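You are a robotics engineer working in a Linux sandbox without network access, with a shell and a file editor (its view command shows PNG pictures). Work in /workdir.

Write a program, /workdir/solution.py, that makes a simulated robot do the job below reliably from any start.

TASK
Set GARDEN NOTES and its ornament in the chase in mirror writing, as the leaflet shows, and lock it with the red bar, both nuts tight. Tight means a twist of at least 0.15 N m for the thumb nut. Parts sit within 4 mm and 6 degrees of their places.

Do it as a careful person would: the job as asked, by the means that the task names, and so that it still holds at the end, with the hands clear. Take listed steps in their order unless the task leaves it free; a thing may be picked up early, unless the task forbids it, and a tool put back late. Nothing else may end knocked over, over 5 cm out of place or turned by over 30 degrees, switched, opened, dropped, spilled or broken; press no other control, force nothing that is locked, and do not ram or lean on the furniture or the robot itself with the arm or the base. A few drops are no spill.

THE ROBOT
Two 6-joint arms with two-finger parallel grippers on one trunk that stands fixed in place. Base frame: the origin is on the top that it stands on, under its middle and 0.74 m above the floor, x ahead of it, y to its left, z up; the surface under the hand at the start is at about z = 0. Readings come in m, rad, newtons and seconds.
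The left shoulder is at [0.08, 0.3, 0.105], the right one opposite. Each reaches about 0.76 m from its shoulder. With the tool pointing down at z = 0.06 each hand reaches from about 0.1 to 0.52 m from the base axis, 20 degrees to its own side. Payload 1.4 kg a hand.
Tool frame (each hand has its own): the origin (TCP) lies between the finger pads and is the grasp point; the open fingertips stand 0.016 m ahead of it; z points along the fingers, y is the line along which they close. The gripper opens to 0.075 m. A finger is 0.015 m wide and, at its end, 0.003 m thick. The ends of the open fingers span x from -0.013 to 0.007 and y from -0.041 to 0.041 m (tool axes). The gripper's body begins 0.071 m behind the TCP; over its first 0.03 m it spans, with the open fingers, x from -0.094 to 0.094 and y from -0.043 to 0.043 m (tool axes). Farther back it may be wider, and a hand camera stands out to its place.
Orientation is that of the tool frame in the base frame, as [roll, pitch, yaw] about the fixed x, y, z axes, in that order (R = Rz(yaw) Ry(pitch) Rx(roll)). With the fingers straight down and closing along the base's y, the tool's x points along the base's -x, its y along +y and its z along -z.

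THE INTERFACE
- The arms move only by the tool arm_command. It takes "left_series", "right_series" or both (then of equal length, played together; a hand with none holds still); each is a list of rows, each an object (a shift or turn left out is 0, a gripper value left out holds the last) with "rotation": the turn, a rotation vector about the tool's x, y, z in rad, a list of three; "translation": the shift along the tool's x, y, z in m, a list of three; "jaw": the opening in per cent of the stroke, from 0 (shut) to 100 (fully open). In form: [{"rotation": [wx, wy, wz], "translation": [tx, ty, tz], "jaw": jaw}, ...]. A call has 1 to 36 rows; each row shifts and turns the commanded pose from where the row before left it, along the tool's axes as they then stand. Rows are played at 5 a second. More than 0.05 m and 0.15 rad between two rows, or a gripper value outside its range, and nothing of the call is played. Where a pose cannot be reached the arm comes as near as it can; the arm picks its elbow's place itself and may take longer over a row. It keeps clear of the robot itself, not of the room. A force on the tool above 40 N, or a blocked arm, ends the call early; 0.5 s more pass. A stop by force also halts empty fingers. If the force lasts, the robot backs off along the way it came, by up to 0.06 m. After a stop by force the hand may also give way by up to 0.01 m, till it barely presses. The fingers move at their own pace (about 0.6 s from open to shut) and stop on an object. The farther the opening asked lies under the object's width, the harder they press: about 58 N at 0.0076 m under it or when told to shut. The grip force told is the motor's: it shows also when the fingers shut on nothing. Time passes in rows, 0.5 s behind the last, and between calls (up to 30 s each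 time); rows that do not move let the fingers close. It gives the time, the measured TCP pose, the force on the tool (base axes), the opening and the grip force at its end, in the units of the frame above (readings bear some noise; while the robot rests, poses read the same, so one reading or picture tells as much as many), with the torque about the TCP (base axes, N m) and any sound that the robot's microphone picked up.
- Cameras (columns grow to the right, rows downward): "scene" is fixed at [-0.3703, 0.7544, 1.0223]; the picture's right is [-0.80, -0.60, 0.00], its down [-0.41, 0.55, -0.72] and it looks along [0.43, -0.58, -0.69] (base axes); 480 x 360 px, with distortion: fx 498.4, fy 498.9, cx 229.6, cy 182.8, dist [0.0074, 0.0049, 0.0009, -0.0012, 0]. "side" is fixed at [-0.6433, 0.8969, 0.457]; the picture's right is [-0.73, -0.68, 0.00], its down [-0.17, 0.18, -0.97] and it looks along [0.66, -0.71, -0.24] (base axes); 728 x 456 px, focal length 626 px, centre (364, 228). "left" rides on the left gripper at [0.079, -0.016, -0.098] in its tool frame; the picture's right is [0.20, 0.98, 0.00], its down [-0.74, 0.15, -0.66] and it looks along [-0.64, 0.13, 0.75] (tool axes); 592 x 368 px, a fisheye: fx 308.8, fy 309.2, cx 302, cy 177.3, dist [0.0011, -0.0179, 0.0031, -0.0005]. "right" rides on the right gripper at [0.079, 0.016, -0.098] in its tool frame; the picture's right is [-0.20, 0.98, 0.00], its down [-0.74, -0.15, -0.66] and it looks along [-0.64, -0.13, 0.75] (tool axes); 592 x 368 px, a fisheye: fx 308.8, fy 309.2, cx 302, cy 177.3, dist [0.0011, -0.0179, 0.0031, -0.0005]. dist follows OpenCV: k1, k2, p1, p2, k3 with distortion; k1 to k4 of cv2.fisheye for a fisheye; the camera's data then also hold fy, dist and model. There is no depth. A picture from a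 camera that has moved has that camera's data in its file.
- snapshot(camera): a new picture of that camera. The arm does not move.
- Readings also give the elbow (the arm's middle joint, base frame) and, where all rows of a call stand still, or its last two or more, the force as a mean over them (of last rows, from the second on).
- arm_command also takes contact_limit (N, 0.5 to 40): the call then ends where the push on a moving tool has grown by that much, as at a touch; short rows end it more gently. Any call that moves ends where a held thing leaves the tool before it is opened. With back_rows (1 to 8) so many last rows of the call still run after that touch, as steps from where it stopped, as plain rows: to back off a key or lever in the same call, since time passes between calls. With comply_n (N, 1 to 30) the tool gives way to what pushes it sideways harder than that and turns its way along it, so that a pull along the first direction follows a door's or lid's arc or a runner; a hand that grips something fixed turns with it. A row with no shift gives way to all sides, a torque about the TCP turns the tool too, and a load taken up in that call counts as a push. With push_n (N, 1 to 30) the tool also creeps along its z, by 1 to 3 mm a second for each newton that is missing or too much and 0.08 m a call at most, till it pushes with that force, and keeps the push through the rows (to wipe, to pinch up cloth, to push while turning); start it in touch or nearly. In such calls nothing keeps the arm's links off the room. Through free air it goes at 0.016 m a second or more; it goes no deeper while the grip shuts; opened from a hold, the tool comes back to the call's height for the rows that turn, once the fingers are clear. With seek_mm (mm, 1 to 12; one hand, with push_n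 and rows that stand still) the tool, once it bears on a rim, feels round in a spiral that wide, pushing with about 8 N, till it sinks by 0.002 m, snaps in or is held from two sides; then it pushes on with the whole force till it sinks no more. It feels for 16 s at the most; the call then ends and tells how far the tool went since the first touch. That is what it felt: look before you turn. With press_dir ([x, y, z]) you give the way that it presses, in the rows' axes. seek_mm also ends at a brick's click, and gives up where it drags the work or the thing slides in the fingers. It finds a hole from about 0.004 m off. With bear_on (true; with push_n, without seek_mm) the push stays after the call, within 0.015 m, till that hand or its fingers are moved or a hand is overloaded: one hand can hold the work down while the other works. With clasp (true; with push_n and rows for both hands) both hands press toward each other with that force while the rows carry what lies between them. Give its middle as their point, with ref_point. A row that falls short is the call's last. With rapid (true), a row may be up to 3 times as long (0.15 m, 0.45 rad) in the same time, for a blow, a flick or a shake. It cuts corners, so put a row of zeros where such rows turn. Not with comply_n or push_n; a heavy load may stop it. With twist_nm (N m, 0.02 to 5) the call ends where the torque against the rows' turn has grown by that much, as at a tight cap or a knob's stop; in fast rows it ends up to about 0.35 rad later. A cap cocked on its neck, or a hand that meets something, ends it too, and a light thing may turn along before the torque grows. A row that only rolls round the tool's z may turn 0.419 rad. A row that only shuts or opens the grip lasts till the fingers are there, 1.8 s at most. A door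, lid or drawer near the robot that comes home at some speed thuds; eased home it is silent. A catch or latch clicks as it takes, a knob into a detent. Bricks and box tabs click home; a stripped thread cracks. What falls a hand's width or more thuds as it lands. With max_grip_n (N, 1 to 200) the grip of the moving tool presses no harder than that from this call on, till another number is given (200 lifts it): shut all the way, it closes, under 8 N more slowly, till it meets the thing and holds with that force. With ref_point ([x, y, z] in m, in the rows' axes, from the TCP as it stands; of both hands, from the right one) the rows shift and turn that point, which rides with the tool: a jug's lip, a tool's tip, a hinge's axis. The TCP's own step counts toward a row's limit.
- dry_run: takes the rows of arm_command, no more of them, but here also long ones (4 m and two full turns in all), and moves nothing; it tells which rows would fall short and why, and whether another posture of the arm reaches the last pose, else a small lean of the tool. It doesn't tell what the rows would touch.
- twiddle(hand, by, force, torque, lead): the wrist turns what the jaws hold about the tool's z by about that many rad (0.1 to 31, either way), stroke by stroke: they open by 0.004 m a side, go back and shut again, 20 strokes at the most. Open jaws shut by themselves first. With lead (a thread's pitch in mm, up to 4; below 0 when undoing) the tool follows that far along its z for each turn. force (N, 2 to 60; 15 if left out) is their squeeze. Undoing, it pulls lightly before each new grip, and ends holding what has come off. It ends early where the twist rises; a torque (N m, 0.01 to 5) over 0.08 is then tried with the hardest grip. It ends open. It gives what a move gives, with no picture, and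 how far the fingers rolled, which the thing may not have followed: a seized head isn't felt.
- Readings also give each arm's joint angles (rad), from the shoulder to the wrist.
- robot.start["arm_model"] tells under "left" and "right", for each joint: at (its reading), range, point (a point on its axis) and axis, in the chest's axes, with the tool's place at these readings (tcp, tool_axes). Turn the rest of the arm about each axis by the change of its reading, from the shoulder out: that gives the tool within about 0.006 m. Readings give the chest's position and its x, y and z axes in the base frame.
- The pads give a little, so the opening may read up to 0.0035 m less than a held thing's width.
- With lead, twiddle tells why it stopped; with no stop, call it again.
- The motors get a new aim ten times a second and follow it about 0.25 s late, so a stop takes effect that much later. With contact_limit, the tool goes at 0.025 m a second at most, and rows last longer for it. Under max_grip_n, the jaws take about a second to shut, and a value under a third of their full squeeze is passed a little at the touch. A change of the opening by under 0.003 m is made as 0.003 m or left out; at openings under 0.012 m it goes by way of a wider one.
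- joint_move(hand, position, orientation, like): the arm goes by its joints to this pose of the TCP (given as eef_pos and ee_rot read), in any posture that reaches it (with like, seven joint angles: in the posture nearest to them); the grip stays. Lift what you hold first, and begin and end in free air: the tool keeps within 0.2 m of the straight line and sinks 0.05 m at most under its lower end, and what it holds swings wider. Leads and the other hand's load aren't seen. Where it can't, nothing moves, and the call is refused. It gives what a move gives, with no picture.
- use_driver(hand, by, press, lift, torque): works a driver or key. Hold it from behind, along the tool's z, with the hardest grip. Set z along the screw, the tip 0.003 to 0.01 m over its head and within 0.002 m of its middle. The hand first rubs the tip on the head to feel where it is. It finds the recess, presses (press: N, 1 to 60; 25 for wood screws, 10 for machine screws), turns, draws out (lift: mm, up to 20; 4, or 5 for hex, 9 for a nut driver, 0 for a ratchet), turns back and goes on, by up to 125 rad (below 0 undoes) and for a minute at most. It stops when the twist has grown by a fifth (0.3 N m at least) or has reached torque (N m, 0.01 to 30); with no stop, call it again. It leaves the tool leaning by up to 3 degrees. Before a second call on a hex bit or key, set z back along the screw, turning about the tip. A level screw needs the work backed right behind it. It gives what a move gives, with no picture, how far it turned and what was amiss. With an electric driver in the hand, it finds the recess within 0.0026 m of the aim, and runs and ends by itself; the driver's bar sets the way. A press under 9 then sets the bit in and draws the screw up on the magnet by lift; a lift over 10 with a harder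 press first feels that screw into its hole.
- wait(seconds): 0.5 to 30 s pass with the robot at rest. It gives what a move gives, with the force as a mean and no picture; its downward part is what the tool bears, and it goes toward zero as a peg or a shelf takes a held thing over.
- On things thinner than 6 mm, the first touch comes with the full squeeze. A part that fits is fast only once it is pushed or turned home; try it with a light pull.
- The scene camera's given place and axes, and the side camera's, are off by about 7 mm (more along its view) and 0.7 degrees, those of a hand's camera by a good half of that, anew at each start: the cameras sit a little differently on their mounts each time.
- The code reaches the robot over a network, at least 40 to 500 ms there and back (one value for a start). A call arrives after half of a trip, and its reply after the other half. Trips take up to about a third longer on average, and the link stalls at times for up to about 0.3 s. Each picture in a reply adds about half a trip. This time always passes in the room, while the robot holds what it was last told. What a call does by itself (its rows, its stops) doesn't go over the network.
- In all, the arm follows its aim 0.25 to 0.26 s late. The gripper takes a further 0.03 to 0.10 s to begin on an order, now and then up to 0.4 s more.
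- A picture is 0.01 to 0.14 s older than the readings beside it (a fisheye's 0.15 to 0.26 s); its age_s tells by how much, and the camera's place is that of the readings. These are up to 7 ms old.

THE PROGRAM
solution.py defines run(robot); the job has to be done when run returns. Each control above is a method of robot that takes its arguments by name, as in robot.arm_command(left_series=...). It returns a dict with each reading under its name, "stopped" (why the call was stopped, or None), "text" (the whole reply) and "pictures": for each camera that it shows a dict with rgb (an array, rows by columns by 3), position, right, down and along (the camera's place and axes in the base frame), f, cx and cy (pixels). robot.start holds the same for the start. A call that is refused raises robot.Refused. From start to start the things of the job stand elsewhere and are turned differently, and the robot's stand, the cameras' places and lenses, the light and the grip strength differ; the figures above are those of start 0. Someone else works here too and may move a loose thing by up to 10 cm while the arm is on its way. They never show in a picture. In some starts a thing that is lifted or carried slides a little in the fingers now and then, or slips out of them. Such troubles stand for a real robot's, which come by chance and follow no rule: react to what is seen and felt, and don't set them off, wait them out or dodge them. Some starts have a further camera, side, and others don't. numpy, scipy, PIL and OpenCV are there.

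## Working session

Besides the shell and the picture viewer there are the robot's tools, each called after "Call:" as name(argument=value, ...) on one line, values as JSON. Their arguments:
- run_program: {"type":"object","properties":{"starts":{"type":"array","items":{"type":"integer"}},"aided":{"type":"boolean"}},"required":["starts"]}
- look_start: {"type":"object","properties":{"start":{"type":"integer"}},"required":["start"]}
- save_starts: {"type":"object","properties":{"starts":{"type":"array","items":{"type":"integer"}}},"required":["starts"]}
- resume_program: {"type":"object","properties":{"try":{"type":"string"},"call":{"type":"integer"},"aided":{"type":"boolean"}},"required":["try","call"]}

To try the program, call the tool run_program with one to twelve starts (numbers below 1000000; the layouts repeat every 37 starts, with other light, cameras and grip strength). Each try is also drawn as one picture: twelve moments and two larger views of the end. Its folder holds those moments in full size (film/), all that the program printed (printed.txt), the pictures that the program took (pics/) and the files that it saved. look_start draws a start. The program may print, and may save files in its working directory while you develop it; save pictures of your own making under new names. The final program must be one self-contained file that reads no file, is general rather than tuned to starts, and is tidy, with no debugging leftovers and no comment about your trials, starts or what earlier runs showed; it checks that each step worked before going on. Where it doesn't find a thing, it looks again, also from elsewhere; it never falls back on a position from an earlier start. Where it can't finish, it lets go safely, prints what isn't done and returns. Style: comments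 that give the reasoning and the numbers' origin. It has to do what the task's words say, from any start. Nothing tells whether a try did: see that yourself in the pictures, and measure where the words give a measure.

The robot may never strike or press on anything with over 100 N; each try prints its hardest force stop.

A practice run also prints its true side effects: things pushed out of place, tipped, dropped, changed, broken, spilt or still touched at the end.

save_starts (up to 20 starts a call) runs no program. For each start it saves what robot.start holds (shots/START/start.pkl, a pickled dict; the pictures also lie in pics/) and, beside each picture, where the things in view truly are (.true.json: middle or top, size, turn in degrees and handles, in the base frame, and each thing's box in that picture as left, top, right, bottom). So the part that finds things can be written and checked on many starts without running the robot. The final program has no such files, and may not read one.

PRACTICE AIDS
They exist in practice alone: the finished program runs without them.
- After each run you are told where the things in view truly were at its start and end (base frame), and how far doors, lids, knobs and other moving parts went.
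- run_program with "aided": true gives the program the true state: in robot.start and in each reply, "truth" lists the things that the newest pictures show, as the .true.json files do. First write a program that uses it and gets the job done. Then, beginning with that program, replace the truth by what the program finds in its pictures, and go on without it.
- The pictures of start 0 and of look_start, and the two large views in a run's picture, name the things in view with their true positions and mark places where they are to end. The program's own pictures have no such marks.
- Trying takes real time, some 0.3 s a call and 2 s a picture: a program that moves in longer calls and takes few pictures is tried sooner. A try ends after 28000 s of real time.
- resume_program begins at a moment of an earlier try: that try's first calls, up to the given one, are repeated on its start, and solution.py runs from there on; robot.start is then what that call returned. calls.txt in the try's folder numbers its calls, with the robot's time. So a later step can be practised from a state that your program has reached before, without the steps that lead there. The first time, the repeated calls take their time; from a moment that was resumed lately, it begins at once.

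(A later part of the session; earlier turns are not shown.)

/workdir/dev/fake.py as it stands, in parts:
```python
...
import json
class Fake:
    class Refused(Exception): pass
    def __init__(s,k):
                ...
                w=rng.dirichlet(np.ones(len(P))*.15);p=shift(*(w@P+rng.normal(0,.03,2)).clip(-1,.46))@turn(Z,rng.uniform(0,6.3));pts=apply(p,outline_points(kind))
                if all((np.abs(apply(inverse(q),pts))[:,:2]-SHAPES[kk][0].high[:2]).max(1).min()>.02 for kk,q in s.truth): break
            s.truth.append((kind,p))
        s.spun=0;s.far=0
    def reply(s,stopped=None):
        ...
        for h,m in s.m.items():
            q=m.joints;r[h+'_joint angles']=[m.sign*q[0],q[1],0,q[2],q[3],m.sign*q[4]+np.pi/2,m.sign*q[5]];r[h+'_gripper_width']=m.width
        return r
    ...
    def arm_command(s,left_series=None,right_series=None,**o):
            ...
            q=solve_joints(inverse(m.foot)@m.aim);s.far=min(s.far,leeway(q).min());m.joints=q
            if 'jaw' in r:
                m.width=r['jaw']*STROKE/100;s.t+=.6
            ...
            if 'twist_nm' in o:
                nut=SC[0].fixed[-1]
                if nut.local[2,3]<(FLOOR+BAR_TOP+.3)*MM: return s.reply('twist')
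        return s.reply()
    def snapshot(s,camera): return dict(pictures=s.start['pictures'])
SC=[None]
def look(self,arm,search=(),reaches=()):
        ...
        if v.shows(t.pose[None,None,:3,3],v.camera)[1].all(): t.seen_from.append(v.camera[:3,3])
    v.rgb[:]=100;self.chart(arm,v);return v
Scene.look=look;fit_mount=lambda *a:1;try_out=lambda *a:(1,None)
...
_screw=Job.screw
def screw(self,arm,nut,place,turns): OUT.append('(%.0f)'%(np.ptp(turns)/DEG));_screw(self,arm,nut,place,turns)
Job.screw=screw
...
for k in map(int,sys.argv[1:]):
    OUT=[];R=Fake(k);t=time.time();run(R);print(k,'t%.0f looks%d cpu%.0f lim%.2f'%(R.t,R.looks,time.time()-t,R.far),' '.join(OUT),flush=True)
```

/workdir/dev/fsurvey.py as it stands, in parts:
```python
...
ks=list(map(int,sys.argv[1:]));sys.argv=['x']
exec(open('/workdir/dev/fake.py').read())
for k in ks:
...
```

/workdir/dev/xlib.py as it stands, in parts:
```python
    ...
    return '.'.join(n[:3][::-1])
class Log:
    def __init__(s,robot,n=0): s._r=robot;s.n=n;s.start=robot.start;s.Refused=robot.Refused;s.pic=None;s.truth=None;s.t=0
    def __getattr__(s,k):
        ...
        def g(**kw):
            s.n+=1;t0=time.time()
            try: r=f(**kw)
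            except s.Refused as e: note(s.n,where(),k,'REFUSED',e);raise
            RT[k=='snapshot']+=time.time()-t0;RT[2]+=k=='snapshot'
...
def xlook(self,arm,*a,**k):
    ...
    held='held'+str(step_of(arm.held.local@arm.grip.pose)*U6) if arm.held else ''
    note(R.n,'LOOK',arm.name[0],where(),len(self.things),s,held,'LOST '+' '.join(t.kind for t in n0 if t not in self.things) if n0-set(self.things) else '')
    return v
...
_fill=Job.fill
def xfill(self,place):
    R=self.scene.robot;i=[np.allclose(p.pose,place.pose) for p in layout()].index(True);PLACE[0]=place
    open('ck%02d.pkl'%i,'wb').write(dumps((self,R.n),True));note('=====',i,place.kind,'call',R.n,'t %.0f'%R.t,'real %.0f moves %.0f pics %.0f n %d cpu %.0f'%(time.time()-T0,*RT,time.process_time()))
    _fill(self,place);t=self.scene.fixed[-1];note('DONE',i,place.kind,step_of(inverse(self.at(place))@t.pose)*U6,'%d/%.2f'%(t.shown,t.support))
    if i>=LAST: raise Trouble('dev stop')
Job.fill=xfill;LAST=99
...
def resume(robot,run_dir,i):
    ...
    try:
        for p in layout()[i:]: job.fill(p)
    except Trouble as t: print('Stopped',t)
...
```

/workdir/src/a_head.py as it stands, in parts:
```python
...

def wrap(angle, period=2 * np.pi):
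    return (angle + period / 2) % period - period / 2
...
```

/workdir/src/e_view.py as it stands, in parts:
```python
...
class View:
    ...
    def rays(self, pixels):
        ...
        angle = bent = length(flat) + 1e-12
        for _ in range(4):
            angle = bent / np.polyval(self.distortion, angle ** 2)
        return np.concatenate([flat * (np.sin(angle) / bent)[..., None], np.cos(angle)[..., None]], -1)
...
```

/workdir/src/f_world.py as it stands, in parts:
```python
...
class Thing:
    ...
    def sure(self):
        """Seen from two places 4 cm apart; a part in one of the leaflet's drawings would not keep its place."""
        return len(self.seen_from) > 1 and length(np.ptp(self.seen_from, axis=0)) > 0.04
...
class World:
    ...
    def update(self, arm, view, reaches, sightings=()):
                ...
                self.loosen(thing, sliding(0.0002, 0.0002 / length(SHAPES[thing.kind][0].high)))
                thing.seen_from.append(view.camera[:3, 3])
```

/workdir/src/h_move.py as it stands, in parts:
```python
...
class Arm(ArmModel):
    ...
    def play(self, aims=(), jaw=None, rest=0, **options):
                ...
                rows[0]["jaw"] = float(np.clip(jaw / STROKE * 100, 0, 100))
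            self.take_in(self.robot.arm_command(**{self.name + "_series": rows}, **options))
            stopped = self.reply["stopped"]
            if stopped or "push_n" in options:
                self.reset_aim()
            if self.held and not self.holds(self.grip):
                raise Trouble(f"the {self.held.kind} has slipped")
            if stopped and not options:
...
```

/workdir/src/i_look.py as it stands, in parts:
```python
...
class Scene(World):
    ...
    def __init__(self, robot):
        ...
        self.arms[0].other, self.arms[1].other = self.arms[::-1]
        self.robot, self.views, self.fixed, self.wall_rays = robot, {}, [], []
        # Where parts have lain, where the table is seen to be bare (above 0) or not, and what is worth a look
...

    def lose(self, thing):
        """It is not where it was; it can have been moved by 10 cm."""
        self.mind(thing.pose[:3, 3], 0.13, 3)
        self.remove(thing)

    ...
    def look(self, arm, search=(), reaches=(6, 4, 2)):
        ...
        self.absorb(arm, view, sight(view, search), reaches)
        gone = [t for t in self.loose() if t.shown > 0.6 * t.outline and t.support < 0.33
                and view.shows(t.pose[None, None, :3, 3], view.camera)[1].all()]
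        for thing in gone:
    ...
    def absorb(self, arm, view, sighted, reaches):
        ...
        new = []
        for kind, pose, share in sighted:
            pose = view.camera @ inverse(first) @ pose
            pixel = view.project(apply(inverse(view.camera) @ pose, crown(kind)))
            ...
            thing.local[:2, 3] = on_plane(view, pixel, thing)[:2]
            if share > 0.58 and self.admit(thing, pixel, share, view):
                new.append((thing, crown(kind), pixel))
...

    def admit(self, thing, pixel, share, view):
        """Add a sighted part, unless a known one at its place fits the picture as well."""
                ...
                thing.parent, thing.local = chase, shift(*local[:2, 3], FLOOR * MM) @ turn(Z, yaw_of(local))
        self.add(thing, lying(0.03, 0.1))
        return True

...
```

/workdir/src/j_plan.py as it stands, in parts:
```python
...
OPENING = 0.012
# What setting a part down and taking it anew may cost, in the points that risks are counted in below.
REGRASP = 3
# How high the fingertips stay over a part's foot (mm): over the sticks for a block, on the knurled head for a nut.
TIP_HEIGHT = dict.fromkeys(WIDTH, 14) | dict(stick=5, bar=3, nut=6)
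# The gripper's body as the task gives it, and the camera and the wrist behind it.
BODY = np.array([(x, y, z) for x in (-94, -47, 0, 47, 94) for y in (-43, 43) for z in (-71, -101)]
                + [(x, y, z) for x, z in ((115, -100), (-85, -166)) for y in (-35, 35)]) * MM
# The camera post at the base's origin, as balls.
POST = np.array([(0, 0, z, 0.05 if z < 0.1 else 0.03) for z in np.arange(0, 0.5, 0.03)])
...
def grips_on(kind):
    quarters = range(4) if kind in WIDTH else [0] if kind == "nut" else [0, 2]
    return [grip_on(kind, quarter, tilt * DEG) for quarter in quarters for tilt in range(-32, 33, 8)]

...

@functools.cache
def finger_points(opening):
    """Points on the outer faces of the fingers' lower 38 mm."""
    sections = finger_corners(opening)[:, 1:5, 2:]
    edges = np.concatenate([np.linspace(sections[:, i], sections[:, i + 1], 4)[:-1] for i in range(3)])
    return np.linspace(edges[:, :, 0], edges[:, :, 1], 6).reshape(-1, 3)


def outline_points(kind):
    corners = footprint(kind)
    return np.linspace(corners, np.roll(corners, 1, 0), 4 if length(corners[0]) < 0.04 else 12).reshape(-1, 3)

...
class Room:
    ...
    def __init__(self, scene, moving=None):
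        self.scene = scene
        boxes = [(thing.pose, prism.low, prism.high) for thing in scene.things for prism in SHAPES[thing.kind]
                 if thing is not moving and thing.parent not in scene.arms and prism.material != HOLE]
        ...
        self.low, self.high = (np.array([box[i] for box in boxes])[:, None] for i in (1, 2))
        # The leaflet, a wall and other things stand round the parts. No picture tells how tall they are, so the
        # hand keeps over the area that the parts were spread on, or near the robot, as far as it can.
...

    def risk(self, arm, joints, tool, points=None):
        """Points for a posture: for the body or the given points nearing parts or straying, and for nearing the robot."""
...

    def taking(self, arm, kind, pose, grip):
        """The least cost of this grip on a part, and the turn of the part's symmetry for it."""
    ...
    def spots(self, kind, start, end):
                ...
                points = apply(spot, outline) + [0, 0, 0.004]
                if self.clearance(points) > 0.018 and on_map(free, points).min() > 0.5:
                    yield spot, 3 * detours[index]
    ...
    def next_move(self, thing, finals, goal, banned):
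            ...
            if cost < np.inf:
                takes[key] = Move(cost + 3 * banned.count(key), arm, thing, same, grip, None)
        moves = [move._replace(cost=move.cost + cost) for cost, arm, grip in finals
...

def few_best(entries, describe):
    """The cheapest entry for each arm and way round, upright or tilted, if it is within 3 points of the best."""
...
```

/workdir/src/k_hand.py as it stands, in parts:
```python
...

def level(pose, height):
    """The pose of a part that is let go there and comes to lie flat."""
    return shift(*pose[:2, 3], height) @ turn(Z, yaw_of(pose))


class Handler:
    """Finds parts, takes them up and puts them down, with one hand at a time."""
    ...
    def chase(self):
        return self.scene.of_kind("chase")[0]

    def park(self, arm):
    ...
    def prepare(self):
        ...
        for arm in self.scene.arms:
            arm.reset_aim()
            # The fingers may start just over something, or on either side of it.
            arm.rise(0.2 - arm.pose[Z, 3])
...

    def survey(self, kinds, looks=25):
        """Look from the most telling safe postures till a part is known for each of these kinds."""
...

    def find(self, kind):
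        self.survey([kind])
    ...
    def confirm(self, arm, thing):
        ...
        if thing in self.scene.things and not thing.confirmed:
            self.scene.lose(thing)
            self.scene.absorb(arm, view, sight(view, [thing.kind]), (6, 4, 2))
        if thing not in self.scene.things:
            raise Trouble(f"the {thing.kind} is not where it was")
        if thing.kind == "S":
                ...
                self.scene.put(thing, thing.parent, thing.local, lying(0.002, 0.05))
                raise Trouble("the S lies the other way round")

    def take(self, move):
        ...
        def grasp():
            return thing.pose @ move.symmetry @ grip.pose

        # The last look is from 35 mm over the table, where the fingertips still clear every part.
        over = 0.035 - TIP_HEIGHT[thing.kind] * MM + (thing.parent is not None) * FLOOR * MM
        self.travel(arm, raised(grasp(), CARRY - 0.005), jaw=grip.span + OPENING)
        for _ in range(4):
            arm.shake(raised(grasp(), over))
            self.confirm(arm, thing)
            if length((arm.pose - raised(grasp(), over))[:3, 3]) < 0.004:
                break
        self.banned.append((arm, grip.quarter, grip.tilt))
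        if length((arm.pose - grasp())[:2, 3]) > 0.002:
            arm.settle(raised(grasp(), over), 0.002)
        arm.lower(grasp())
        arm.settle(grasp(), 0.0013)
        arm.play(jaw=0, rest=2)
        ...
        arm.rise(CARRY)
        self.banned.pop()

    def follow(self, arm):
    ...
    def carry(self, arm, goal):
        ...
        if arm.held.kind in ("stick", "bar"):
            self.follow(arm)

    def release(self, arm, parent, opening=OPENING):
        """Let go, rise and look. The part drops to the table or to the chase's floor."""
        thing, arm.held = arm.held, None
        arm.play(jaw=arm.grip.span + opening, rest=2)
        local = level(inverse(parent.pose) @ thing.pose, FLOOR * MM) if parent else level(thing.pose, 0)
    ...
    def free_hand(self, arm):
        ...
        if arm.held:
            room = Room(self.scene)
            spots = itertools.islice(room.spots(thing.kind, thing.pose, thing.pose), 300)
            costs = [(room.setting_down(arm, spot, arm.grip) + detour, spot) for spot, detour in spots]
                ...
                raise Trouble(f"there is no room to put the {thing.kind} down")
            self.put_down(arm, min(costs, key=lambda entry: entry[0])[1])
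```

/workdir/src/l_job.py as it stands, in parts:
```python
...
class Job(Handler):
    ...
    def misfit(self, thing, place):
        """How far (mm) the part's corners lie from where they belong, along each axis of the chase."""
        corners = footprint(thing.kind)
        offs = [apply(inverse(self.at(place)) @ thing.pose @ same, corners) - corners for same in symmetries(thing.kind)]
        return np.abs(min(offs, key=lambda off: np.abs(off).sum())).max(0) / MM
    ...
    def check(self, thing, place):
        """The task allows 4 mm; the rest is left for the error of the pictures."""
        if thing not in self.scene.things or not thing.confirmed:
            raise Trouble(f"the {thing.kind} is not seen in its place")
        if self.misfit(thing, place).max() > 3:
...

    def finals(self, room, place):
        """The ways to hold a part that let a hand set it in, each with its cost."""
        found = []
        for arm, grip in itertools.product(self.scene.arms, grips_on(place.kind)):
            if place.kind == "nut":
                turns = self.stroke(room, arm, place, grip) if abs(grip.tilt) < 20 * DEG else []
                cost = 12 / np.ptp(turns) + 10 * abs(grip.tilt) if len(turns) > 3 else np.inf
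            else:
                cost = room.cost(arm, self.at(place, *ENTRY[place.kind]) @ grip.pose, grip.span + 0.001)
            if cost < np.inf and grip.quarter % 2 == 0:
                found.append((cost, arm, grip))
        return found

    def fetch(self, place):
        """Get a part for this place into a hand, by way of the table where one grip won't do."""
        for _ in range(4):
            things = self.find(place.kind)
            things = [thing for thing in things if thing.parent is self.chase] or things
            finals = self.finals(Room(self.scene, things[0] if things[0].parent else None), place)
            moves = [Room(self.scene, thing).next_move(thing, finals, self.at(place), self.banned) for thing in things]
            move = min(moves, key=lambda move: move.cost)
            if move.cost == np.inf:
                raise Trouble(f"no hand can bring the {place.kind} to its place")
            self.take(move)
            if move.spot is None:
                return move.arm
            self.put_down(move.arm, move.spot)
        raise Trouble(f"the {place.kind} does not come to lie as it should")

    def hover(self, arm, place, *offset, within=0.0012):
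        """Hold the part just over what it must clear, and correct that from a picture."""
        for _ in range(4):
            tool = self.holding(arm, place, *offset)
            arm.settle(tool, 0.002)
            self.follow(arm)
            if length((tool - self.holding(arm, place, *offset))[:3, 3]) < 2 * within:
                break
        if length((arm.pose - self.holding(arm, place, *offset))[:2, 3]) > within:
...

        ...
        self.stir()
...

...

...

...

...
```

```bash
cd /workdir; cat > /tmp/e2.py <<'E'
exec(open('/workdir/dev/ed.py').read())
ed('j_plan',
("# The gripper's body as the task gives it","# The camera post"),
'''# The ways to try round an arm's foot, each with its points: drawn in or out, bowed off the wall, turning early or late.
WAYS = sorted((6 * abs(dip) + 6 * bow + 1 - end + begin, dip, bow, begin, end) for dip in (0, 0.05, 0.1, 0.16, -0.06)
              for bow in (0, 0.07) for begin, end in ((0, 1), (0, 0.65), (0.35, 1), (0.25, 0.75)))
''',
'for tilt in range(-32, 33, 8)]','for tilt in range(-32, 41, 8)]',
'''def outline_points(kind):''','''@functools.cache
def body_points(opening, sign):
    """Points on the rest of the hand (mm), as the side camera shows it: the fingers' roots, the rail and the camera."""
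    half = opening / MM / 2
    slabs = [((-58, 7), 0, half + 21, [-44]), ((-88, -40, 7), 0, half + 26, [-62]),
             ((-94, -59, -24, 12), 0, 43, [-71, -101]), ((68, 105), 16 * sign, 14, [-92, -124])]
    return np.array([(x, middle + y, z) for xs, middle, wide, zs in slabs
                     for x in xs for y in np.linspace(-wide, wide, 5) for z in zs]) * MM


def outline_points(kind):''',
'''        self.scene = scene
        boxes''','''        self.scene, self.wall = scene, scene.wall()
        boxes''',
'''        # The leaflet, a wall and other things stand''','''        # The leaflet and other things stand''',
('    def risk(self','    def taking('),
'''    def risk(self, arm, joints, opening, points, margin=0.014):
        """Points for a posture: for the hand's body or the given points nearing parts or straying, for anything
        coming within margin of the wall, and for nearing the robot."""
        points, balls = np.vstack([body_points(round(opening, 3), arm.sign), points]), arm.balls(joints)
        points = apply(arm.tool_at(joints), points)
        to_wall = min(points[:, Y].min(), (balls[6:20, Y] - balls[6:20, 3]).min()) - self.wall
        apart = min(gap(balls[6:], self.parked[arm]), gap(balls[18:], balls[:9]) + 0.02)
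        lacks = np.array([(0.005 - self.clearance(points)) / 0.002, (self.straying(points) - 0.02) / 0.025,
                          3.5 * (1 - to_wall / margin), (0.02 - apart) / 0.015])
        return np.sum(np.maximum(0, lacks) ** 2)

    def cost(self, arm, tool, opening, fingers=True, rise=CARRY):
        """Points for working at a pose and rising from it."""
        joints = arm.joints_for(tool)
        if leeway(joints).min() < 0.04:
            return np.inf
        spare = np.minimum(leeway(joints), leeway(arm.joints_for(raised(tool, rise))))
        if spare.min() < 0.04:
            return np.inf
        strain = (max(0, 0.2 - spare.min()) / 0.12) ** 2 + (max(0, 0.6 - spare[2]) / 0.25) ** 2
        return strain + self.risk(arm, joints, opening, finger_points(round(opening, 3))[:None if fingers else 0])

    def way(self, arm, tool):
        """The postures of the safest arc to a pose. On the move the hand strays from its way, so it keeps a wider margin."""
        points = finger_points(round(arm.width, 3))[:24]
        if arm.held:
            points = np.vstack([points, apply(arm.held.local, outline_points(arm.held.kind))])
        least, best = np.inf, None
        for cost, *shape in WAYS:
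            if cost < least:
                postures = arm.arc(tool, *shape)
                for joints in postures[:-1]:
                    cost += 0.3 * self.risk(arm, joints, arm.width, points, 0.03) if cost < least else 0
                if cost < least:
                    least, best = cost, postures
        return best

''',
'''Move(cost + 3 * banned.count(key), arm''','''Move(cost + sum(dread(key, failed) for failed in banned), arm''',
'''def few_best(''','''def dread(way, failed):
    """Points for a way of taking (arm, quarter, tilt) that is like one which has failed."""
    return 0.7 * (way[0] is failed[0]) + 1.2 * (way[:2] == failed[:2]) + 1.5 * (way == failed)


def few_best(''',
'''                if self.clearance(points) > 0.018 and on_map(free, points).min() > 0.5:''',
'''                if self.clearance(points) > 0.018 and on_map(free, points).min() > 0.5 and np.abs(spot - start).max() > 0.02:''')
ed('i_look',
'''        self.mind(thing.pose[:3, 3], 0.13, 3)
''','''        self.mind(thing.pose[:3, 3], 0.13, 3)
''',
'''        gone = [t for t in self.loose() if t.shown > 0.6 * t.outline and t.support < 0.33
''','''        gone = [t for t in self.loose() if t.shown > 0.6 * t.outline and t.support < 0.33
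''',
'''        self.add(thing, lying(0.03, 0.1))
''','''        for content in self.things if thing.kind == "chase" else ():
            if content.parent and content.parent not in self.arms:
                content.parent = thing
        self.add(thing, lying(0.03, 0.1))
''',
'''        for kind, pose, share in sighted:
            pose = view.camera''','''        for kind, pose, share in sorted(sighted, key=lambda entry: entry[0] != "chase"):
            pose = view.camera''')
ed('f_world',
'''                thing.seen_from.append(view.camera[:3, 3])''','''                thing.seen_from += [view.camera[:3, 3]] * int(thing.support > 0.62)''',
'Seen from two places 4 cm apart','Seen well from two places 4 cm apart')
ed('h_move',
'''            self.take_in(self.robot.arm_command(**{self.name + "_series": rows}, **options))
''','''            try:
                self.take_in(self.robot.arm_command(**{self.name + "_series": rows}, **options))
            except self.robot.Refused as refusal:
                self.idled = True
                raise Trouble(str(refusal)) from None
''')
ed('k_hand',
'''        return self.scene.of_kind("chase")[0]
''','''        for chase in self.scene.of_kind("chase"):
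            return chase
        raise Trouble("the chase is not to be found")
''',
'''            arm.reset_aim()
            # The fingers may''','''            # The fingers may''',
('    def survey(self, kinds','    def find(self'),
'''    def glance(self, interest, postures):
        """Look from the safe posture that shows most of what is of interest, and strike it off the list."""
        scene, room = self.scene, Room(self.scene)

        def worth(entry):
            arm, joints = entry
            # The wall's place is still rough in the first pictures.
            risk = room.risk(arm, joints, 0, [(0, 0, TIP)], 0.05)
            shown = well_within(self.lenses[arm].shows(GRID[::2, ::2], arm.tool_at(joints) @ arm.mount)[1], 2 * CELL)
            effort = 4 + np.abs(joints - arm.joints).max()
            return (risk < 3) * np.exp(-risk) * (1e-6 + interest[shown].sum()) / effort

        arm, joints = postures.pop(np.argmax([worth(entry) for entry in postures]))
        try:
            self.travel(arm, arm.tool_at(joints), jaw=0)
        except Trouble as trouble:
            if any(arm.held for arm in scene.arms):
                raise
            return print("On the way to a look:", trouble)
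        view = scene.look(arm, SHAPES, reaches=(10, 6, 4, 2))
        # What the arms have hidden is less worth another look, too.
        scene.interest[well_within(self.lenses[arm].shows(GRID, view.camera)[1])] *= 0.3

    def lookouts(self):
        leans = [(side, lean * DEG) for side in (-1, 1) for lean in (0, 25)] + [(0, 0)]
        return [(arm, posture(arm.sign * heading * DEG, shoulder, *lean)) for arm in self.scene.arms
                for heading in range(-75, 76, 15) for shoulder in (-0.33, 0.05, 0.24) for lean in leans]

    def survey(self, kinds, looks=25):
        """Look round till a part is known for each of these kinds."""
        scene, grid, postures = self.scene, GRID[::2, ::2], self.lookouts()
        for _ in range(looks):
            missing = set(self.missing(kinds))
            if not missing:
                break
            # The parts lie together, so what is missing is likely near what is found, where there is room for it.
            apart = np.min([length(grid - thing.pose[:3, 3]) for thing in scene.things] or [1], 0)
            interest = scene.interest[:, ::2, ::2] * (0.1 + np.exp(-(apart / 0.2) ** 2)) * (grid[..., Y] > scene.wall() - 0.1)
            interest[0] *= bool(missing - LONG)
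            interest[1] *= apart > min([SHAPES[kind][0].high[Y] + 0.02 for kind in missing & LONG], default=9)
            for thing in scene.things:
                if not thing.sure:
                    interest[0] += 3 * (length(grid - thing.pose[:3, 3]) < 0.03)
            self.glance(interest, postures)

    def review(self, thing):
        """Where the last picture leaves a part in doubt, look from elsewhere. True if it is confirmed."""
        near, postures = length(GRID[::2, ::2] - thing.pose[:3, 3]) < 0.04, self.lookouts()
        for _ in range(3):
            if thing in self.scene.things and not thing.confirmed:
                self.scene.loosen(thing, sliding(0.003, 0.03))
                self.glance(np.array([near, near], float), postures)
        return thing in self.scene.things and thing.confirmed

''',
'''            self.put_down(arm, min(costs, key=lambda entry: entry[0])[1])''','''            self.put_down(arm, min(costs, key=lambda entry: entry[0])[1])''')
E
python3 /tmp/e2.py; cat > /tmp/e3.py <<'E'
exec(open('/workdir/dev/ed.py').read())
ed('l_job',
'''        if thing not in self.scene.things or not thing.confirmed:
            raise Trouble(f"the {thing.kind} is not seen in its place")''','''        if not self.review(thing):
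            raise Trouble(f"the {thing.kind} is not seen in its place")''',
('    def finals(self','    def hover('),
'''    def finals(self, room, place):
        """The ways to hold a part that let a hand set it in, each with its cost."""
        found = []
        for arm, grip in itertools.product(self.scene.arms, grips_on(place.kind)):
            if place.kind == "nut":
                turns = self.stroke(room, arm, place, grip) if abs(grip.tilt) < 20 * DEG else []
                cost = 12 / np.ptp(turns) + 10 * abs(grip.tilt) if len(turns) > 3 else np.inf
            else:
                cost = room.cost(arm, self.at(place, *ENTRY[place.kind]) @ grip.pose, grip.span + 0.001)
            if cost < np.inf and grip.quarter % 2 == 0:
                found.append((cost, arm, grip))
        return found

    def fetch(self, place):
        """Get a part for this place into a hand, by way of the table where one grip won't do."""
        for _ in range(4):
            things = self.find(place.kind)
            things = [thing for thing in things if thing.parent is self.chase] or things
            finals = self.finals(Room(self.scene, things[0] if things[0].parent else None), place)
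            moves = [Room(self.scene, thing).next_move(thing, finals, self.at(place), self.banned) for thing in things]
            move = min(moves, key=lambda move: move.cost)
            if move.cost > TOO_RISKY + 3.4 * len(self.banned):
                raise Trouble(f"no hand can bring the {place.kind} to its place")
            self.take(move)
            if move.spot is None:
                return move.arm
            self.put_down(move.arm, move.spot)
            self.banned.clear()
        raise Trouble(f"the {place.kind} does not come to lie as it should")

    def bring(self, place):
        """Fetch a part and carry it over its place. Returns the arm that holds it."""
        arm = self.fetch(place)
        self.carry(arm, self.at(place, *ENTRY[place.kind][:2], CARRY / MM - FLOOR))
        return arm

    def found_at(self, place, within):
        """The part that an earlier try has left within so many mm of this place, if any."""
        for thing in self.scene.loose():
            if thing.kind == place.kind and thing.parent and np.all(self.misfit(thing, place)[:2] < within):
                return thing

''',
'''            self.follow(arm)
            if length((tool''','''            self.follow(arm)
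            if not self.chase.confirmed:
                self.scene.lose(self.chase)
                self.survey(["chase"])
                self.carry(arm, raised(self.at(place, *offset), 0.015))
            elif length((tool''',
('    def set_block(self','        self.hover(arm, place, x, y, BLOCK_TOP + 5)'),
'''    def set_block(self, place):
        """Enter clear of the others and slide home. The arm is soft sideways (0.5 N a mm), so aiming 3 mm too far
        packs the row. The last block has 2 mm to spare, so it packs the row from above the wall and then goes down."""
        arm = self.bring(place)
        thing, (x, y, z) = arm.held, ENTRY[place.kind]
''',
('''        self.release(arm, self.chase)
        self.check(thing, place)
''','        room = Room(self.scene)\n        end ='),
'''        self.release(arm, self.chase)
        return thing

    def set_stick(self, place):
        stick = self.found_at(place, (2.5, 14)) or self.lay_stick(self.bring(place), place)
        if not self.review(stick) or self.misfit(stick, place)[X] > 2.5:
            raise Trouble("the stick does not lie between the walls")
        self.push_home(stick, place)
        return stick

    def lay_stick(self, arm, place):
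        """A stick has 2 mm to spare in length, so one end goes in first and finds its wall, then the other follows."""
        thing, (_, y, z) = arm.held, ENTRY["stick"]
''',
'''self.holding(arm, place, 0, y, 10, end * 5 * DEG)))''','''self.holding(arm, place, 0, y, 10, end * 5 * DEG), arm.width, False))''',
('        if not thing.confirmed or self.misfit(thing, place)[X] > 2.5:','        touch = '),
'''        return thing

    def fingertips_at(self, place):
        """The best arm and grip for reaching with shut fingers where this place's part would be held."""
        finals = self.finals(Room(self.scene, self.found_at(place, 15)), place)
        if not finals:
            raise Trouble(f"no hand reaches the {place.kind} in the chase")
        return min(finals, key=lambda final: final[0] + abs(final[2].tilt) + 2 * (final[1].pose[Z, 3] > 0.14))[1:]

    def push_home(self, stick, place):
        """Push the stick to the head with the shut fingers, which are 4 mm thick where they touch it.

        The bar will have only 1 mm to spare, so all must be packed."""
        arm, grip = self.fingertips_at(place)
''',
'''y) @ arm.grip.pose for y in''','''y) @ grip.pose for y in''',
'''            arm.glide(raised(behind, 0.025), jaw=0, rest=2)
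''','''            self.travel(arm, raised(behind, 0.03), jaw=0)
''',
'touch - 4) @ arm.grip.pose','touch - 4) @ grip.pose',
('    def set_bar(self','        for _ in range(4):\n            self.hover(arm, place, 0, 0, studs'),
'''    def set_bar(self, place):
        bar = self.found_at(place, 5) or self.lay_bar(self.bring(place), place)
        if not self.review(bar) or self.misfit(bar, place).max() > 2:
            # It hangs askew on the studs, so press its middle down.
            arm, grip = self.fingertips_at(place)
            touch = self.at(place, 0, 0, BAR_TOP - TIP_HEIGHT["bar"]) @ grip.pose
            self.travel(arm, raised(touch, 0.03), jaw=0)
            arm.lower(raised(touch, -0.001))
            arm.rise(CARRY - 0.01)
            self.scene.put(bar, self.chase, place.pose, lying(0.001, 0.01))
            self.scene.look(arm)
        return bar

    def lay_bar(self, arm, place):
        """The fingers don't fit between bar and stick, so the bar is let go half way down the studs."""
        thing, studs = arm.held, STUD_TOP - FLOOR
''',
'''        self.release(arm, self.chase, 0.006)
        self.check(thing, place)
''','''        self.release(arm, self.chase, 0.006)
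        return thing
''',
'''@ grip.pose, rise=0.02)
                         for angle''','''@ grip.pose, grip.span + OPENING, False, 0.02)
                         for angle''',
('    def set_nut(self','        for _ in range(4):\n            self.hover(arm, stud'),
'''    def set_nut(self, place):
        nut = self.found_at(place, 4)
        if nut:
            arm, grip = self.fingertips_at(place)
        else:
            arm = self.fetch(place)
            nut, grip = arm.held, arm.grip
        turns = self.stroke(Room(self.scene, nut), arm, place, grip)
        if arm.held:
            self.start_nut(arm, place._replace(pose=place.pose @ turn(Z, turns[0])))
        self.screw(arm, grip, nut, place, turns)
        return nut

    def start_nut(self, arm, stud):
        nut, top = arm.held, STUD_TOP - FLOOR - BAR_TOP
        self.carry(arm, self.at(stud, 0, 0, CARRY / MM - BAR_TOP))
''',
('            if self.height(nut, place) > top - 1.3:','    def height('),
'''            if self.height(nut, stud) > top - 1.3:
                arm.play(rest=3, push_n=5, seek_mm=3)
            if self.height(nut, stud) < top - 1:
                return
        raise Trouble("the nut does not go onto the stud")

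''',
('    def screw(self','    def fill('),
'''    def screw(self, arm, grip, nut, place, turns):
        """Run the nut down stroke by stroke, till the twist rises with the nut on the bar."""
        scene, wide = self.scene, grip.span + OPENING

        def tool(angle, down=0.0):
            """The nut is round, so its pose counts only as a place."""
            return self.at(place, 0, 0, self.height(nut, place) - down / MM) @ turn(Z, angle) @ hold

        def twist(start, pace, torque):
            """Turn on to the stroke's end, bearing down a little. Returns the turn at which the twist stopped it."""
            angles = np.append(np.arange(start, turns[-1], -pace)[1:], turns[-1])
            tools = [tool(angle, 0.0007 + PITCH * (start - angle) / (2 * np.pi)) for angle in angles]
            if arm.glide(*tools, pace=0.045, rest=1, twist_nm=torque):
                middle = (turns[0] + turns[-1]) / 2
                return middle + wrap(yaw_of(inverse(self.at(place)) @ arm.pose @ inverse(hold)) - middle)

        def grasp(look):
            """The jaws centre the soft arm on the nut, so 2.5 mm are near enough."""
            arm.settle(tool(turns[0]), 0.0025)
            if look:
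                scene.look(arm)
                if not nut.confirmed:
                    raise Trouble("the nut is not seen on its stud")
            if length((arm.pose - tool(turns[0]))[:3, 3] * [1, 1, 1.5]) > 0.003:
                arm.settle(tool(turns[0]), 0.002)
            arm.play(jaw=0, rest=2)
            if not arm.holds(grip):
                arm.play(jaw=wide, rest=2)
                raise Trouble("the jaws missed the nut on its stud")

        hold = inverse(nut.local) if arm.held else grip.pose
        scene.put(nut, self.chase, place.pose @ shift(z=self.height(nut, place) * MM), [0.0005] * 3 + [0.003] * 3)
        if not arm.held:
            self.travel(arm, tool(turns[0], -0.025), jaw=wide)
            scene.look(arm)
            arm.lower(tool(turns[0]))
            grasp(True)
        arm.held = None
        for count in range(int(12 * 2 * np.pi / np.ptp(turns)) + 6):
            # Fast strokes stop up to 0.35 rad (0.16 N m) late; the slow try after it proves the twist.
            stop = twist(turns[0], 0.14, 0.2)
            tight = stop is not None and twist(stop, 0.04, 0.27) is not None
            arm.play(jaw=wide, rest=2)
            turned = turns[0] - (turns[-1] if stop is None else stop)
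            nut.local = raised(nut.local, -PITCH * turned / (2 * np.pi))
            scene.loosen(nut, [0, 0, 0.0006, 0, 0, 0])
            scene.loosen(self.chase, sliding(0.0005, 0.01))
            if tight:
                break
            hold = grip.pose
            arm.glide(*[tool(angle, -0.001) for angle in np.linspace(turns[0] - turned, turns[0], int(turned / 0.14) + 2)],
                      pace=0.045)
            grasp(count < 2 or count % 3 == 1)
        else:
            raise Trouble("the nut does not get tight")
        arm.rise(CARRY - 0.01)
        scene.look(arm)

''',
('                arm = self.fetch(place)\n                thing = arm.held\n                if place.kind == "nut"','                self.scene.fixed.append(thing)'),
'''                self.survey(["chase"])
                thing = {"stick": self.set_stick, "bar": self.set_bar, "nut": self.set_nut}.get(place.kind, self.set_block)(place)
                self.check(thing, place)
''',
('    def withdraw(self)','def run('),
'''    def withdraw(self):
        for step, arm in itertools.product((self.free_hand, self.park), self.scene.arms):
            for _ in range(2):
                try:
                    step(arm)
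                    break
                except Trouble as trouble:
                    print(f"Withdrawing the {arm.name} hand: {trouble}")


''',
'''        if not job.scene.of_kind("chase"):
            raise Trouble("the chase is not to be found")
''','')
ed('j_plan','REGRASP = 3\n','REGRASP = 3\nTOO_RISKY = 35\n',
"# What setting a part down and taking it anew may cost, in the points that risks are counted in below.",
"# In the points that risks are counted in below: what setting a part down and taking it anew costs, and what is too much.")
E
python3 /tmp/e3.py; dev/build.sh; grep -n "\.risk(\|\.cost(" src/*.py | cut -c1-160
```

```text
src/j_plan.py:122:        return strain + self.risk(arm, joints, opening, finger_points(round(opening, 3))[:None if fingers else 0])
src/j_plan.py:134:                    cost += 0.3 * self.risk(arm, joints, arm.width, points, 0.03) if cost < least else 0
src/j_plan.py:141:        costs = [(self.cost(arm, pose @ same @ grip.pose, grip.span + OPENING), same) for same in symmetries(kind)]
src/j_plan.py:159:        return self.cost(arm, spot @ grip.pose, grip.span + OPENING)
src/k_hand.py:58:            risk = room.risk(arm, joints, 0, [(0, 0, TIP)], 0.05)
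src/l_job.py:66:                cost = room.cost(arm, self.at(place, *ENTRY[place.kind]) @ grip.pose, grip.span + 0.001)
src/l_job.py:145:        end = min((1, -1), key=lambda end: room.cost(arm, self.holding(arm, place, 0, y, 10, end * 5 * DEG), arm.width, False))
src/l_job.py:218:        costs = np.tile([room.cost(arm, self.at(place) @ turn(Z, angle) @ grip.pose, grip.span + OPENING, False, 0.02)
```

```bash
cd /workdir; cat > /tmp/e4.py <<'E'
exec(open('/workdir/dev/ed.py').read())
ed('l_job',
'        corners = footprint(thing.kind)\n','        corners = footprint(thing.kind) * (thing.kind != "nut")\n',
'''        finals = self.finals(Room(self.scene, self.found_at(place, 15)), place)
        if not finals:
            raise Trouble(f"no hand reaches the {place.kind} in the chase")
        return min(finals, key=lambda final: final[0] + abs(final[2].tilt) + 2 * (final[1].pose[Z, 3] > 0.14))[1:]
''','''        ways = [(cost + abs(grip.tilt) + np.abs(arm.joints_for(self.at(place) @ grip.pose) - arm.joints).max(), arm, grip)
                for cost, arm, grip in self.finals(Room(self.scene, self.found_at(place, 15)), place)]
        if not ways:
            raise Trouble(f"no hand reaches the {place.kind} in the chase")
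        return min(ways, key=lambda way: way[0])[1:]
''',
'self.misfit(thing, place)[:2] < within','self.misfit(thing, place) < within',
'self.found_at(place, (2.5, 14))','self.found_at(place, (2.5, 14, 3))',
'self.found_at(place, 5) or self.lay_bar','self.found_at(place, (5, 5, 20)) or self.lay_bar',
'nut = self.found_at(place, 4)','nut = self.found_at(place, (4, 4, 10))',
'''        if not self.review(bar) or self.misfit(bar, place).max() > 2:
''','''        if not self.review(bar):
            raise Trouble("the bar is not seen on its studs")
        if self.misfit(bar, place).max() > 2:
''',
'''    def fill(self, place):
        """Do one step of the leaflet, trying again after a trouble."""
''','''    def fill(self, places):
        """Do the first of these steps, trying again after a trouble."""
        place = places[0]
''',
'''                self.survey(["chase"])
                thing = {''','''                # A part that was lost from sight may lie in the way, so all of this kind are sought.
                self.survey(["chase"] + [other.kind for other in places if other.kind == place.kind], 12)
                thing = {''',
'job.fill(places[0])','job.fill(places)')
ed('k_hand',
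'''        return thing in self.scene.things and thing.confirmed
''','''        if thing in self.scene.things and not thing.confirmed:
            self.scene.lose(thing, astray=True)
        return thing in self.scene.things
''',
'''            raise Trouble(f"the {thing.kind} is not where it was")''','''            self.banned.clear()
            raise Trouble(f"the {thing.kind} is not where it was")''',
'''                raise Trouble("the S lies''','''                self.banned.clear()
                raise Trouble("the S lies''',
'''        self.banned.append((arm, grip.quarter, grip.tilt))
''','',
'''        # The last look is from 35 mm''','''        # The grip counts as failed till the part is safely put somewhere.
        self.banned.append((arm, grip.quarter, grip.tilt))
        # The last look is from 35 mm''',
'        self.banned.pop()\n','',
'''            self.scene.lose(thing)
            arm.play(jaw=max(arm.width, 0.01) + 0.004, rest=1)
        if arm.pose[Z, 3] < CARRY + 0.025:
''','''            self.scene.lose(thing, astray=True)
            self.banned.clear()
        low = arm.pose[Z, 3] < CARRY + 0.025
        if (thing or low) and not arm.held and arm.reply[arm.name + "_grasp_force"] > 3:
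            arm.play(jaw=arm.width + 0.008, rest=2)
        if low:
''')
ed('i_look',
'''    def lose(self, thing):
        """It is not where it was; it can have been moved by 10 cm."""
''','''    def lose(self, thing, astray=False):
        """It is not where it was; it can have been moved by 10 cm. Astray, it may lie on top of others."""
        if astray:
            self.astray.add(thing.kind)
''',
'self.robot, self.views, self.fixed, self.wall_rays = robot, {}, [], []','self.robot, self.views, self.fixed, self.wall_rays, self.astray = robot, {}, [], [], set()',
'if share > 0.58 and self.admit(thing, pixel, share, view):','if share > 0.58 and self.admit(thing, pixel, share, view, pose):',
'def admit(self, thing, pixel, share, view):','def admit(self, thing, pixel, share, view, fitted):',
'''        self.add(thing, lying(0.03, 0.1))
''','''        self.add(thing, lying(0.03, 0.1))
        if thing.kind in self.astray:
            # A nut's outline hardly tells its tilt.
            tilt = 0 if thing.kind == "nut" else 0.06
            thing.local = thing.local @ inverse(thing.pose) @ (fitted if tilt else level(fitted, fitted[Z, 3]))
            self.loosen(thing, [0, 0, 0.01, tilt, tilt, 0])
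''')
ed('k_hand',('def level(pose','class Handler'),'')
ed('a_head','def wrap(','''def level(pose, height):
    """The pose of a part that is let go there and comes to lie flat."""
    return shift(*pose[:2, 3], height) @ turn(Z, yaw_of(pose))


def wrap(''')
ed('/workdir/dev/xlib.py',
'def xfill(self,place):\n    R=','def xfill(self,places):\n    place=places[0];R=',
'_fill(self,place);','_fill(self,places);',
'for p in layout()[i:]: job.fill(p)','for j in range(i,18): job.fill(layout()[j:])',
"            s.n+=1;t0=time.time()\n","            s.n+=1;t0=time.time()\n            if t0-T0>CAP: note('CAP');raise Cap()\n",
"class Log:","CAP=6000\nclass Cap(BaseException): pass\n_run=run\ndef run(robot):\n    try: _run(robot)\n    except Cap: _print('dev cap')\n    note('END t %.0f real %.0f'%(JOB[0].scene.robot.t,time.time()-T0))\nclass Log:",
"    if i>=LAST: raise","    if i>=LAST: raise",
"    _fill(self,places);","    if LAST<0: raise Trouble('dev stop')\n    _fill(self,places);",
"' '.join(t.kind for t in n0 if t not in self.things) if n0-set(self.things) else '')","' '.join(t.kind for t in n0 if t not in self.things) if n0-set(self.things) else '','wall%.0f'%(self.wall()*1e3) if 'glance' in where() else '')")
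ed('/workdir/dev/fake.py',
"        s.spun=0;s.far=0","        s.spun=0;s.far=0;s.wall=WALLS[k%37][0];s.near=(9,);s.leaf=(9,);s.seen=False",
"class Fake:","WALLS=pickle.load(open('/workdir/keep/walls.pkl','rb'))\nclass Fake:",
"if all((np.abs(apply(inverse(q),pts))","if pts[:,1].min()>WALLS[k%37][0]+.03 and all((np.abs(apply(inverse(q),pts))",
";r[h+'_gripper_width']=m.width",";r[h+'_gripper_width']=m.width;r[h+'_grasp_force']=0",
"            if 'jaw' in r:","""            P=apply(m.aim,np.vstack([body_points(round(m.width,3),m.sign),finger_points(round(m.width,3))]));B=m.balls(q)[6:20]
            s.near=min(s.near,(min(P[:,1].min(),(B[:,1]-B[:,3]).min())-s.wall,OUT[-1] if OUT else ''))
            if 'jaw' in r:""",
"nut=SC[0].fixed[-1]\n","nut=min(SC[0].of_kind('nut'),key=lambda t:length((t.pose-m.aim)[:2,3]))\n",
"    v.rgb[:]=100;self.chart(arm,v);return v","    R.seen|=v.shows(np.array([[(x,R.wall-.03,0) for x in np.arange(.05,.5,.01)]]),v.camera)[1].sum()>15\n    v.rgb[:]=100;self.chart(arm,v);self.bare[GRID[...,1]<R.wall]=0;return v\n_wall=Scene.wall;Scene.wall=lambda s:s.robot.wall if s.robot.seen else _wall(s)",
"def screw(self,arm,nut,place,turns): OUT.append('(%.0f)'%(np.ptp(turns)/DEG));_screw(self,arm,nut,place,turns)","def screw(self,arm,grip,nut,place,turns): OUT.append('(%.0f)'%(np.ptp(turns)/DEG));_screw(self,arm,grip,nut,place,turns)",
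"'t%.0f looks%d cpu%.0f lim%.2f'%(R.t,R.looks,time.time()-t,R.far),' '.join(OUT)","'t%.0f looks%d cpu%.0f lim%.2f wall%.0f@%s |'%(R.t,R.looks,time.time()-t,R.far,R.near[0]*1e3,R.near[1]),' '.join(o for o in OUT if '=' not in o or ALL or int(o.split('=')[1].strip('>'))>=6),'regrasps',sum('>' in o for o in OUT)",
"SC=[None]","SC=[None];ALL=os.environ.get('ALL')")
E
python3 /tmp/e4.py; dev/build.sh; (python3 dev/fake.py 0 10 31 > /tmp/f1.txt 2>&1 &  python3 dev/fake.py 9 12 30 > /tmp/f2.txt 2>&1; wait); cat /tmp/f1.txt /tmp/f2.txt | cut -c1-400
```

```text
The forme is set and locked.
0 t1438 looks92 cpu24 lim-0.00 wall-3@N:r0/32=17 | survey13 A:l2/-16=6> N:r0/32=17 (240) (240) regrasps 5
The forme is set and locked.
10 t1442 looks94 cpu19 lim0.00 wall25@O:r2/40=9> | survey14 O:r2/40=9> N:l3/-24=7> (240) (230) regrasps 5
The forme is set and locked.
31 t1308 looks86 cpu19 lim-0.00 wall7@stick:r2/8=4 | survey13 leaf:l3/-32=8> (240) (240) regrasps 2
The forme is set and locked.
9 t1254 looks80 cpu14 lim0.00 wall12@stick:r2/8=3 | survey11 (240) (240) regrasps 0
The forme is set and locked.
12 t1464 looks97 cpu24 lim-0.00 wall11@R:r2/-8=5> | survey16 (220) (230) regrasps 5
The forme is set and locked.
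30 t1395 looks93 cpu19 lim0.00 wall12@O:r0/-24=3 | survey11 stick:l0/0=6> stick:l2/0=6> (240) (230) regrasps 5
```

```bash
cd /workdir; cat > /tmp/t3.py <<'E'
import sys;sys.argv=['x']
exec(open('/workdir/dev/fake.py').read())
OUT=[];R=Fake(0);job=Job(R);job.prepare();job.survey(["chase"]+[p.kind for p in layout()],30)
sc=job.scene;t=min(sc.of_kind('N'),key=lambda t:t.pose[1,3]);room=Room(sc,t);arm=sc.arms[0];print(t.pose[:2,3],room.wall)
for q in range(4):
  for tilt in(-40,-32,24,32,40,44):
    g=grip_on('N',q,tilt*DEG);tool=t.pose@g.pose;j=arm.joints_for(tool);op=g.span+OPENING
    b=apply(tool,body_points(round(op,3),1));f=apply(tool,finger_points(round(op,3)))
    if b[:,1].min()-room.wall>-.02: print(q,tilt,'lee',leeway(j).min().round(2),'wall body %.0f fing %.0f clear %.0f low %.0f stray %.0f'%((b[:,1].min()-room.wall)*1e3,(f[:,1].min()-room.wall)*1e3,room.clearance(b)*1e3,b[:,2].min()*1e3,room.straying(b)*1e3),body_points(round(op,3),1)[b[:,1].argmin()]*1e3,'cost %.1f'%room.cost(arm,tool,op))
E
python3 /tmp/t3.py
```

```text
[ 0.4 -0.4] -0.44400000000000006
0 -40 lee 0.01 wall body -11 fing 7 clear 22 low 34 stray 52 [-88.  49. -62.] cost inf
2 24 lee 0.3 wall body -18 fing 10 clear 35 low 48 stray 33 [105.   2. -92.] cost 64.4
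2 32 lee 0.22 wall body -0 fing 10 clear 24 low 37 stray 41 [105.   2. -92.] cost 14.5
2 40 lee 0.12 wall body 18 fing 11 clear 9 low 22 stray 51 [105.   2. -92.] cost inf
2 44 lee 0.06 wall body 27 fing 11 clear 1 low 14 stray 55 [105.   2. -92.] cost inf
3 32 lee -0.85 wall body -14 fing 3 clear 25 low 37 stray 49 [105.  30. -92.] cost inf
3 40 lee -0.86 wall body -5 fing 3 clear 10 low 22 stray 53 [105.  30. -92.] cost inf
3 44 lee -0.87 wall body 0 fing 3 clear 4 low 14 stray 56 [105.  30. -92.] cost inf
```

```bash
cd /workdir; cat > /tmp/e5.py <<'E'
exec(open('/workdir/dev/ed.py').read())
ed('j_plan',
'for tilt in range(-32, 41, 8)]','for tilt in (*range(-32, 33, 8), 36, 40)]',
'''        spare = np.minimum(leeway(joints), leeway(arm.joints_for(raised(tool, rise))))
''','''        # Up there the pose need not be exact.
        spare = np.minimum(leeway(joints), leeway(arm.joints_for(raised(tool, rise))) + 0.05)
''')
E
python3 /tmp/e5.py; (python3 dev/fake.py $(seq 0 2 36) > /tmp/f1.txt 2>&1 &  python3 dev/fake.py $(seq 1 2 36) > /tmp/f2.txt 2>&1; wait); cat /tmp/f1.txt /tmp/f2.txt | grep -v "^The forme" | sed 's/looks[0-9]* //' | cut -c1-200
```

```text
0 t1439 cpu26 lim-0.00 wall5@R:r0/8=4> | survey13 N:r0/36=7 (240) (240) regrasps 5
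2 t1326 cpu14 lim-0.00 wall22@R:r0/-8=4> | survey9 A:r2/-32=6 (240) (240) regrasps 3
4 t1495 cpu18 lim-0.00 wall19@G:r0/16=1 | survey14 stick:r0/0=6> nut:r0/0=6> (240) nut:r0/0=6> (240) regrasps 7
6 t1298 cpu14 lim-0.00 wall60@nut:r0/0=3 | survey12 O:r3/-24=6> (240) (240) regrasps 2
8 t1344 cpu15 lim-0.00 wall33@stick:r2/0=1 | survey12 (230) (240) regrasps 2
10 t1442 cpu18 lim0.00 wall15@O:r2/36=8> | survey14 O:r2/36=8> N:l3/-24=7> (240) (230) regrasps 5
12 t1464 cpu23 lim-0.00 wall11@R:r2/-8=5> | survey16 (220) (230) regrasps 5
14 t1397 cpu21 lim-0.00 wall9@R:r2/-16=2 | survey19 O:r3/-16=6> (240) (230) regrasps 2
stick: no hand can bring the stick to its place
stick: no hand can bring the stick to its place
stick: no hand can bring the stick to its place
stick: no hand can bring the stick to its place
stick: no hand can bring the stick to its place
stick: no hand can bring the stick to its place
stick: no hand can bring the stick to its place
stick: no hand can bring the stick to its place
stick: no hand can bring the stick to its place
stick: no hand can bring the stick to its place
Stopped: the stick could not be set.
Not done: stick, bar, nut, nut
16 t753 cpu18 lim-0.00 wall61@N:r2/-16=1 | survey22 regrasps 0
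18 t1421 cpu16 lim-0.00 wall16@E:r2/0=4> | survey11 O:r1/32=7> stick:r0/16=19> (220) nut:r0/-16=9 (140) regrasps 3
20 t1354 cpu16 lim0.00 wall124@S:r2/8=1 | survey9 stick:l0/0=6> (230) nut:l0/0=6> (240) regrasps 3
22 t1298 cpu16 lim-0.00 wall8@ | survey11 S:r1/32=7> (240) (240) regrasps 2
24 t1340 cpu16 lim-0.00 wall93@O:r0/16=1 | survey11 D:r0/-24=6> (240) (230) regrasps 2
O: no hand can bring the O to its place
O: no hand can bring the O to its place
O: no hand can bring the O to its place
O: no hand can bring the O to its place
O: no hand can bring the O to its place
O: no hand can bring the O to its place
O: no hand can bring the O to its place
O: no hand can bring the O to its place
O: no hand can bring the O to its place
O: no hand can bring the O to its place
Stopped: the O could not be set.
Not done: O, N, stick, bar, nut, nut
26 t774 cpu18 lim-0.00 wall56@G:r1/24=6> | survey13 G:r1/24=6> stick:l2/0=6> leaf:l2/-24=6> regrasps 5
28 t1388 cpu18 lim-0.00 wall15@O:r2/0=0 | survey17 (240) (240) regrasps 2
30 t1394 cpu18 lim0.00 wall12@O:r0/-24=3 | survey11 stick:l0/0=6> stick:l2/0=6> (240) (230) regrasps 5
32 t1390 cpu21 lim0.00 wall32@O:r2/8=1 | survey11 (230) (220) regrasps 3
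34 t1362 cpu16 lim-0.00 wall50@S:r0/-16=2 | survey18 stick:l2/0=6> (240) (240) regrasps 2
36 t1476 cpu22 lim-0.00 wall59@stick:r2/-8=2 | survey15 (230) (230) regrasps 6
1 t1398 cpu29 lim0.00 wall9@O:r2/-16=3 | survey21 (240) (240) regrasps 2
3 t1392 cpu18 lim-0.00 wall37@G:r1/16=6> | survey10 G:r1/16=6> T:l1/8=7> (230) (230) regrasps 4
5 t1310 cpu13 lim-0.00 wall45@stick:r2/-8=1 | survey10 (230) (220) regrasps 1
7 t1308 cpu17 lim0.00 wall22@E:r2/-8=2 | survey8 (240) (230) regrasps 2
9 t1253 cpu14 lim0.00 wall12@stick:r2/8=3 | survey11 (240) (240) regrasps 0
11 t1357 cpu17 lim-0.00 wall8@N:r2/-8=3 | survey10 E:l3/-24=6> (230) (240) regrasps 3
13 t1314 cpu14 lim-0.00 wall11@R:r2/-32=3 | survey10 (240) (220) regrasps 1
15 t1272 cpu18 lim0.00 wall126@stick:r2/-8=1 | survey9 stick:l0/0=6> (230) (240) regrasps 1
17 t1306 cpu18 lim-0.00 wall12@stick:r2/-24=2 | survey9 A:l2/-16=6> (240) (240) regrasps 2
19 t1282 cpu17 lim-0.00 wall65@S:r0/16=1 | survey9 (240) (230) regrasps 0
21 t1367 cpu23 lim-0.00 wall12@O:r2/-24=2 | survey13 (230) (230) regrasps 2
23 t1436 cpu27 lim-0.00 wall15@R:r2/-24=5> | survey17 bar:l2/40=6 (240) (230) regrasps 3
25 t1354 cpu16 lim-0.00 wall63@stick:r2/0=2 | survey8 R:r3/24=6> stick:l0/0=6> (230) (240) regrasps 4
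27 t1328 cpu17 lim-0.00 wall35@stick:r2/-8=4 | survey14 O:r1/24=6> (240) (240) regrasps 2
29 t1410 cpu33 lim-0.00 wall38@stick:r2/-32=4 | survey12 (240) (240) regrasps 4
31 t1311 cpu17 lim-0.00 wall7@stick:r2/8=4 | survey13 leaf:l3/-32=8> (240) (240) regrasps 2
33 t1576 cpu28 lim-0.00 wall8@S:r3/8=5> | survey22 nut:l0/-16=10 (110) (230) regrasps 4
35 t1342 cpu18 lim-0.00 wall60@O:r1/-24=12> | survey14 O:r1/-24=12> (250) (240) regrasps 2
```

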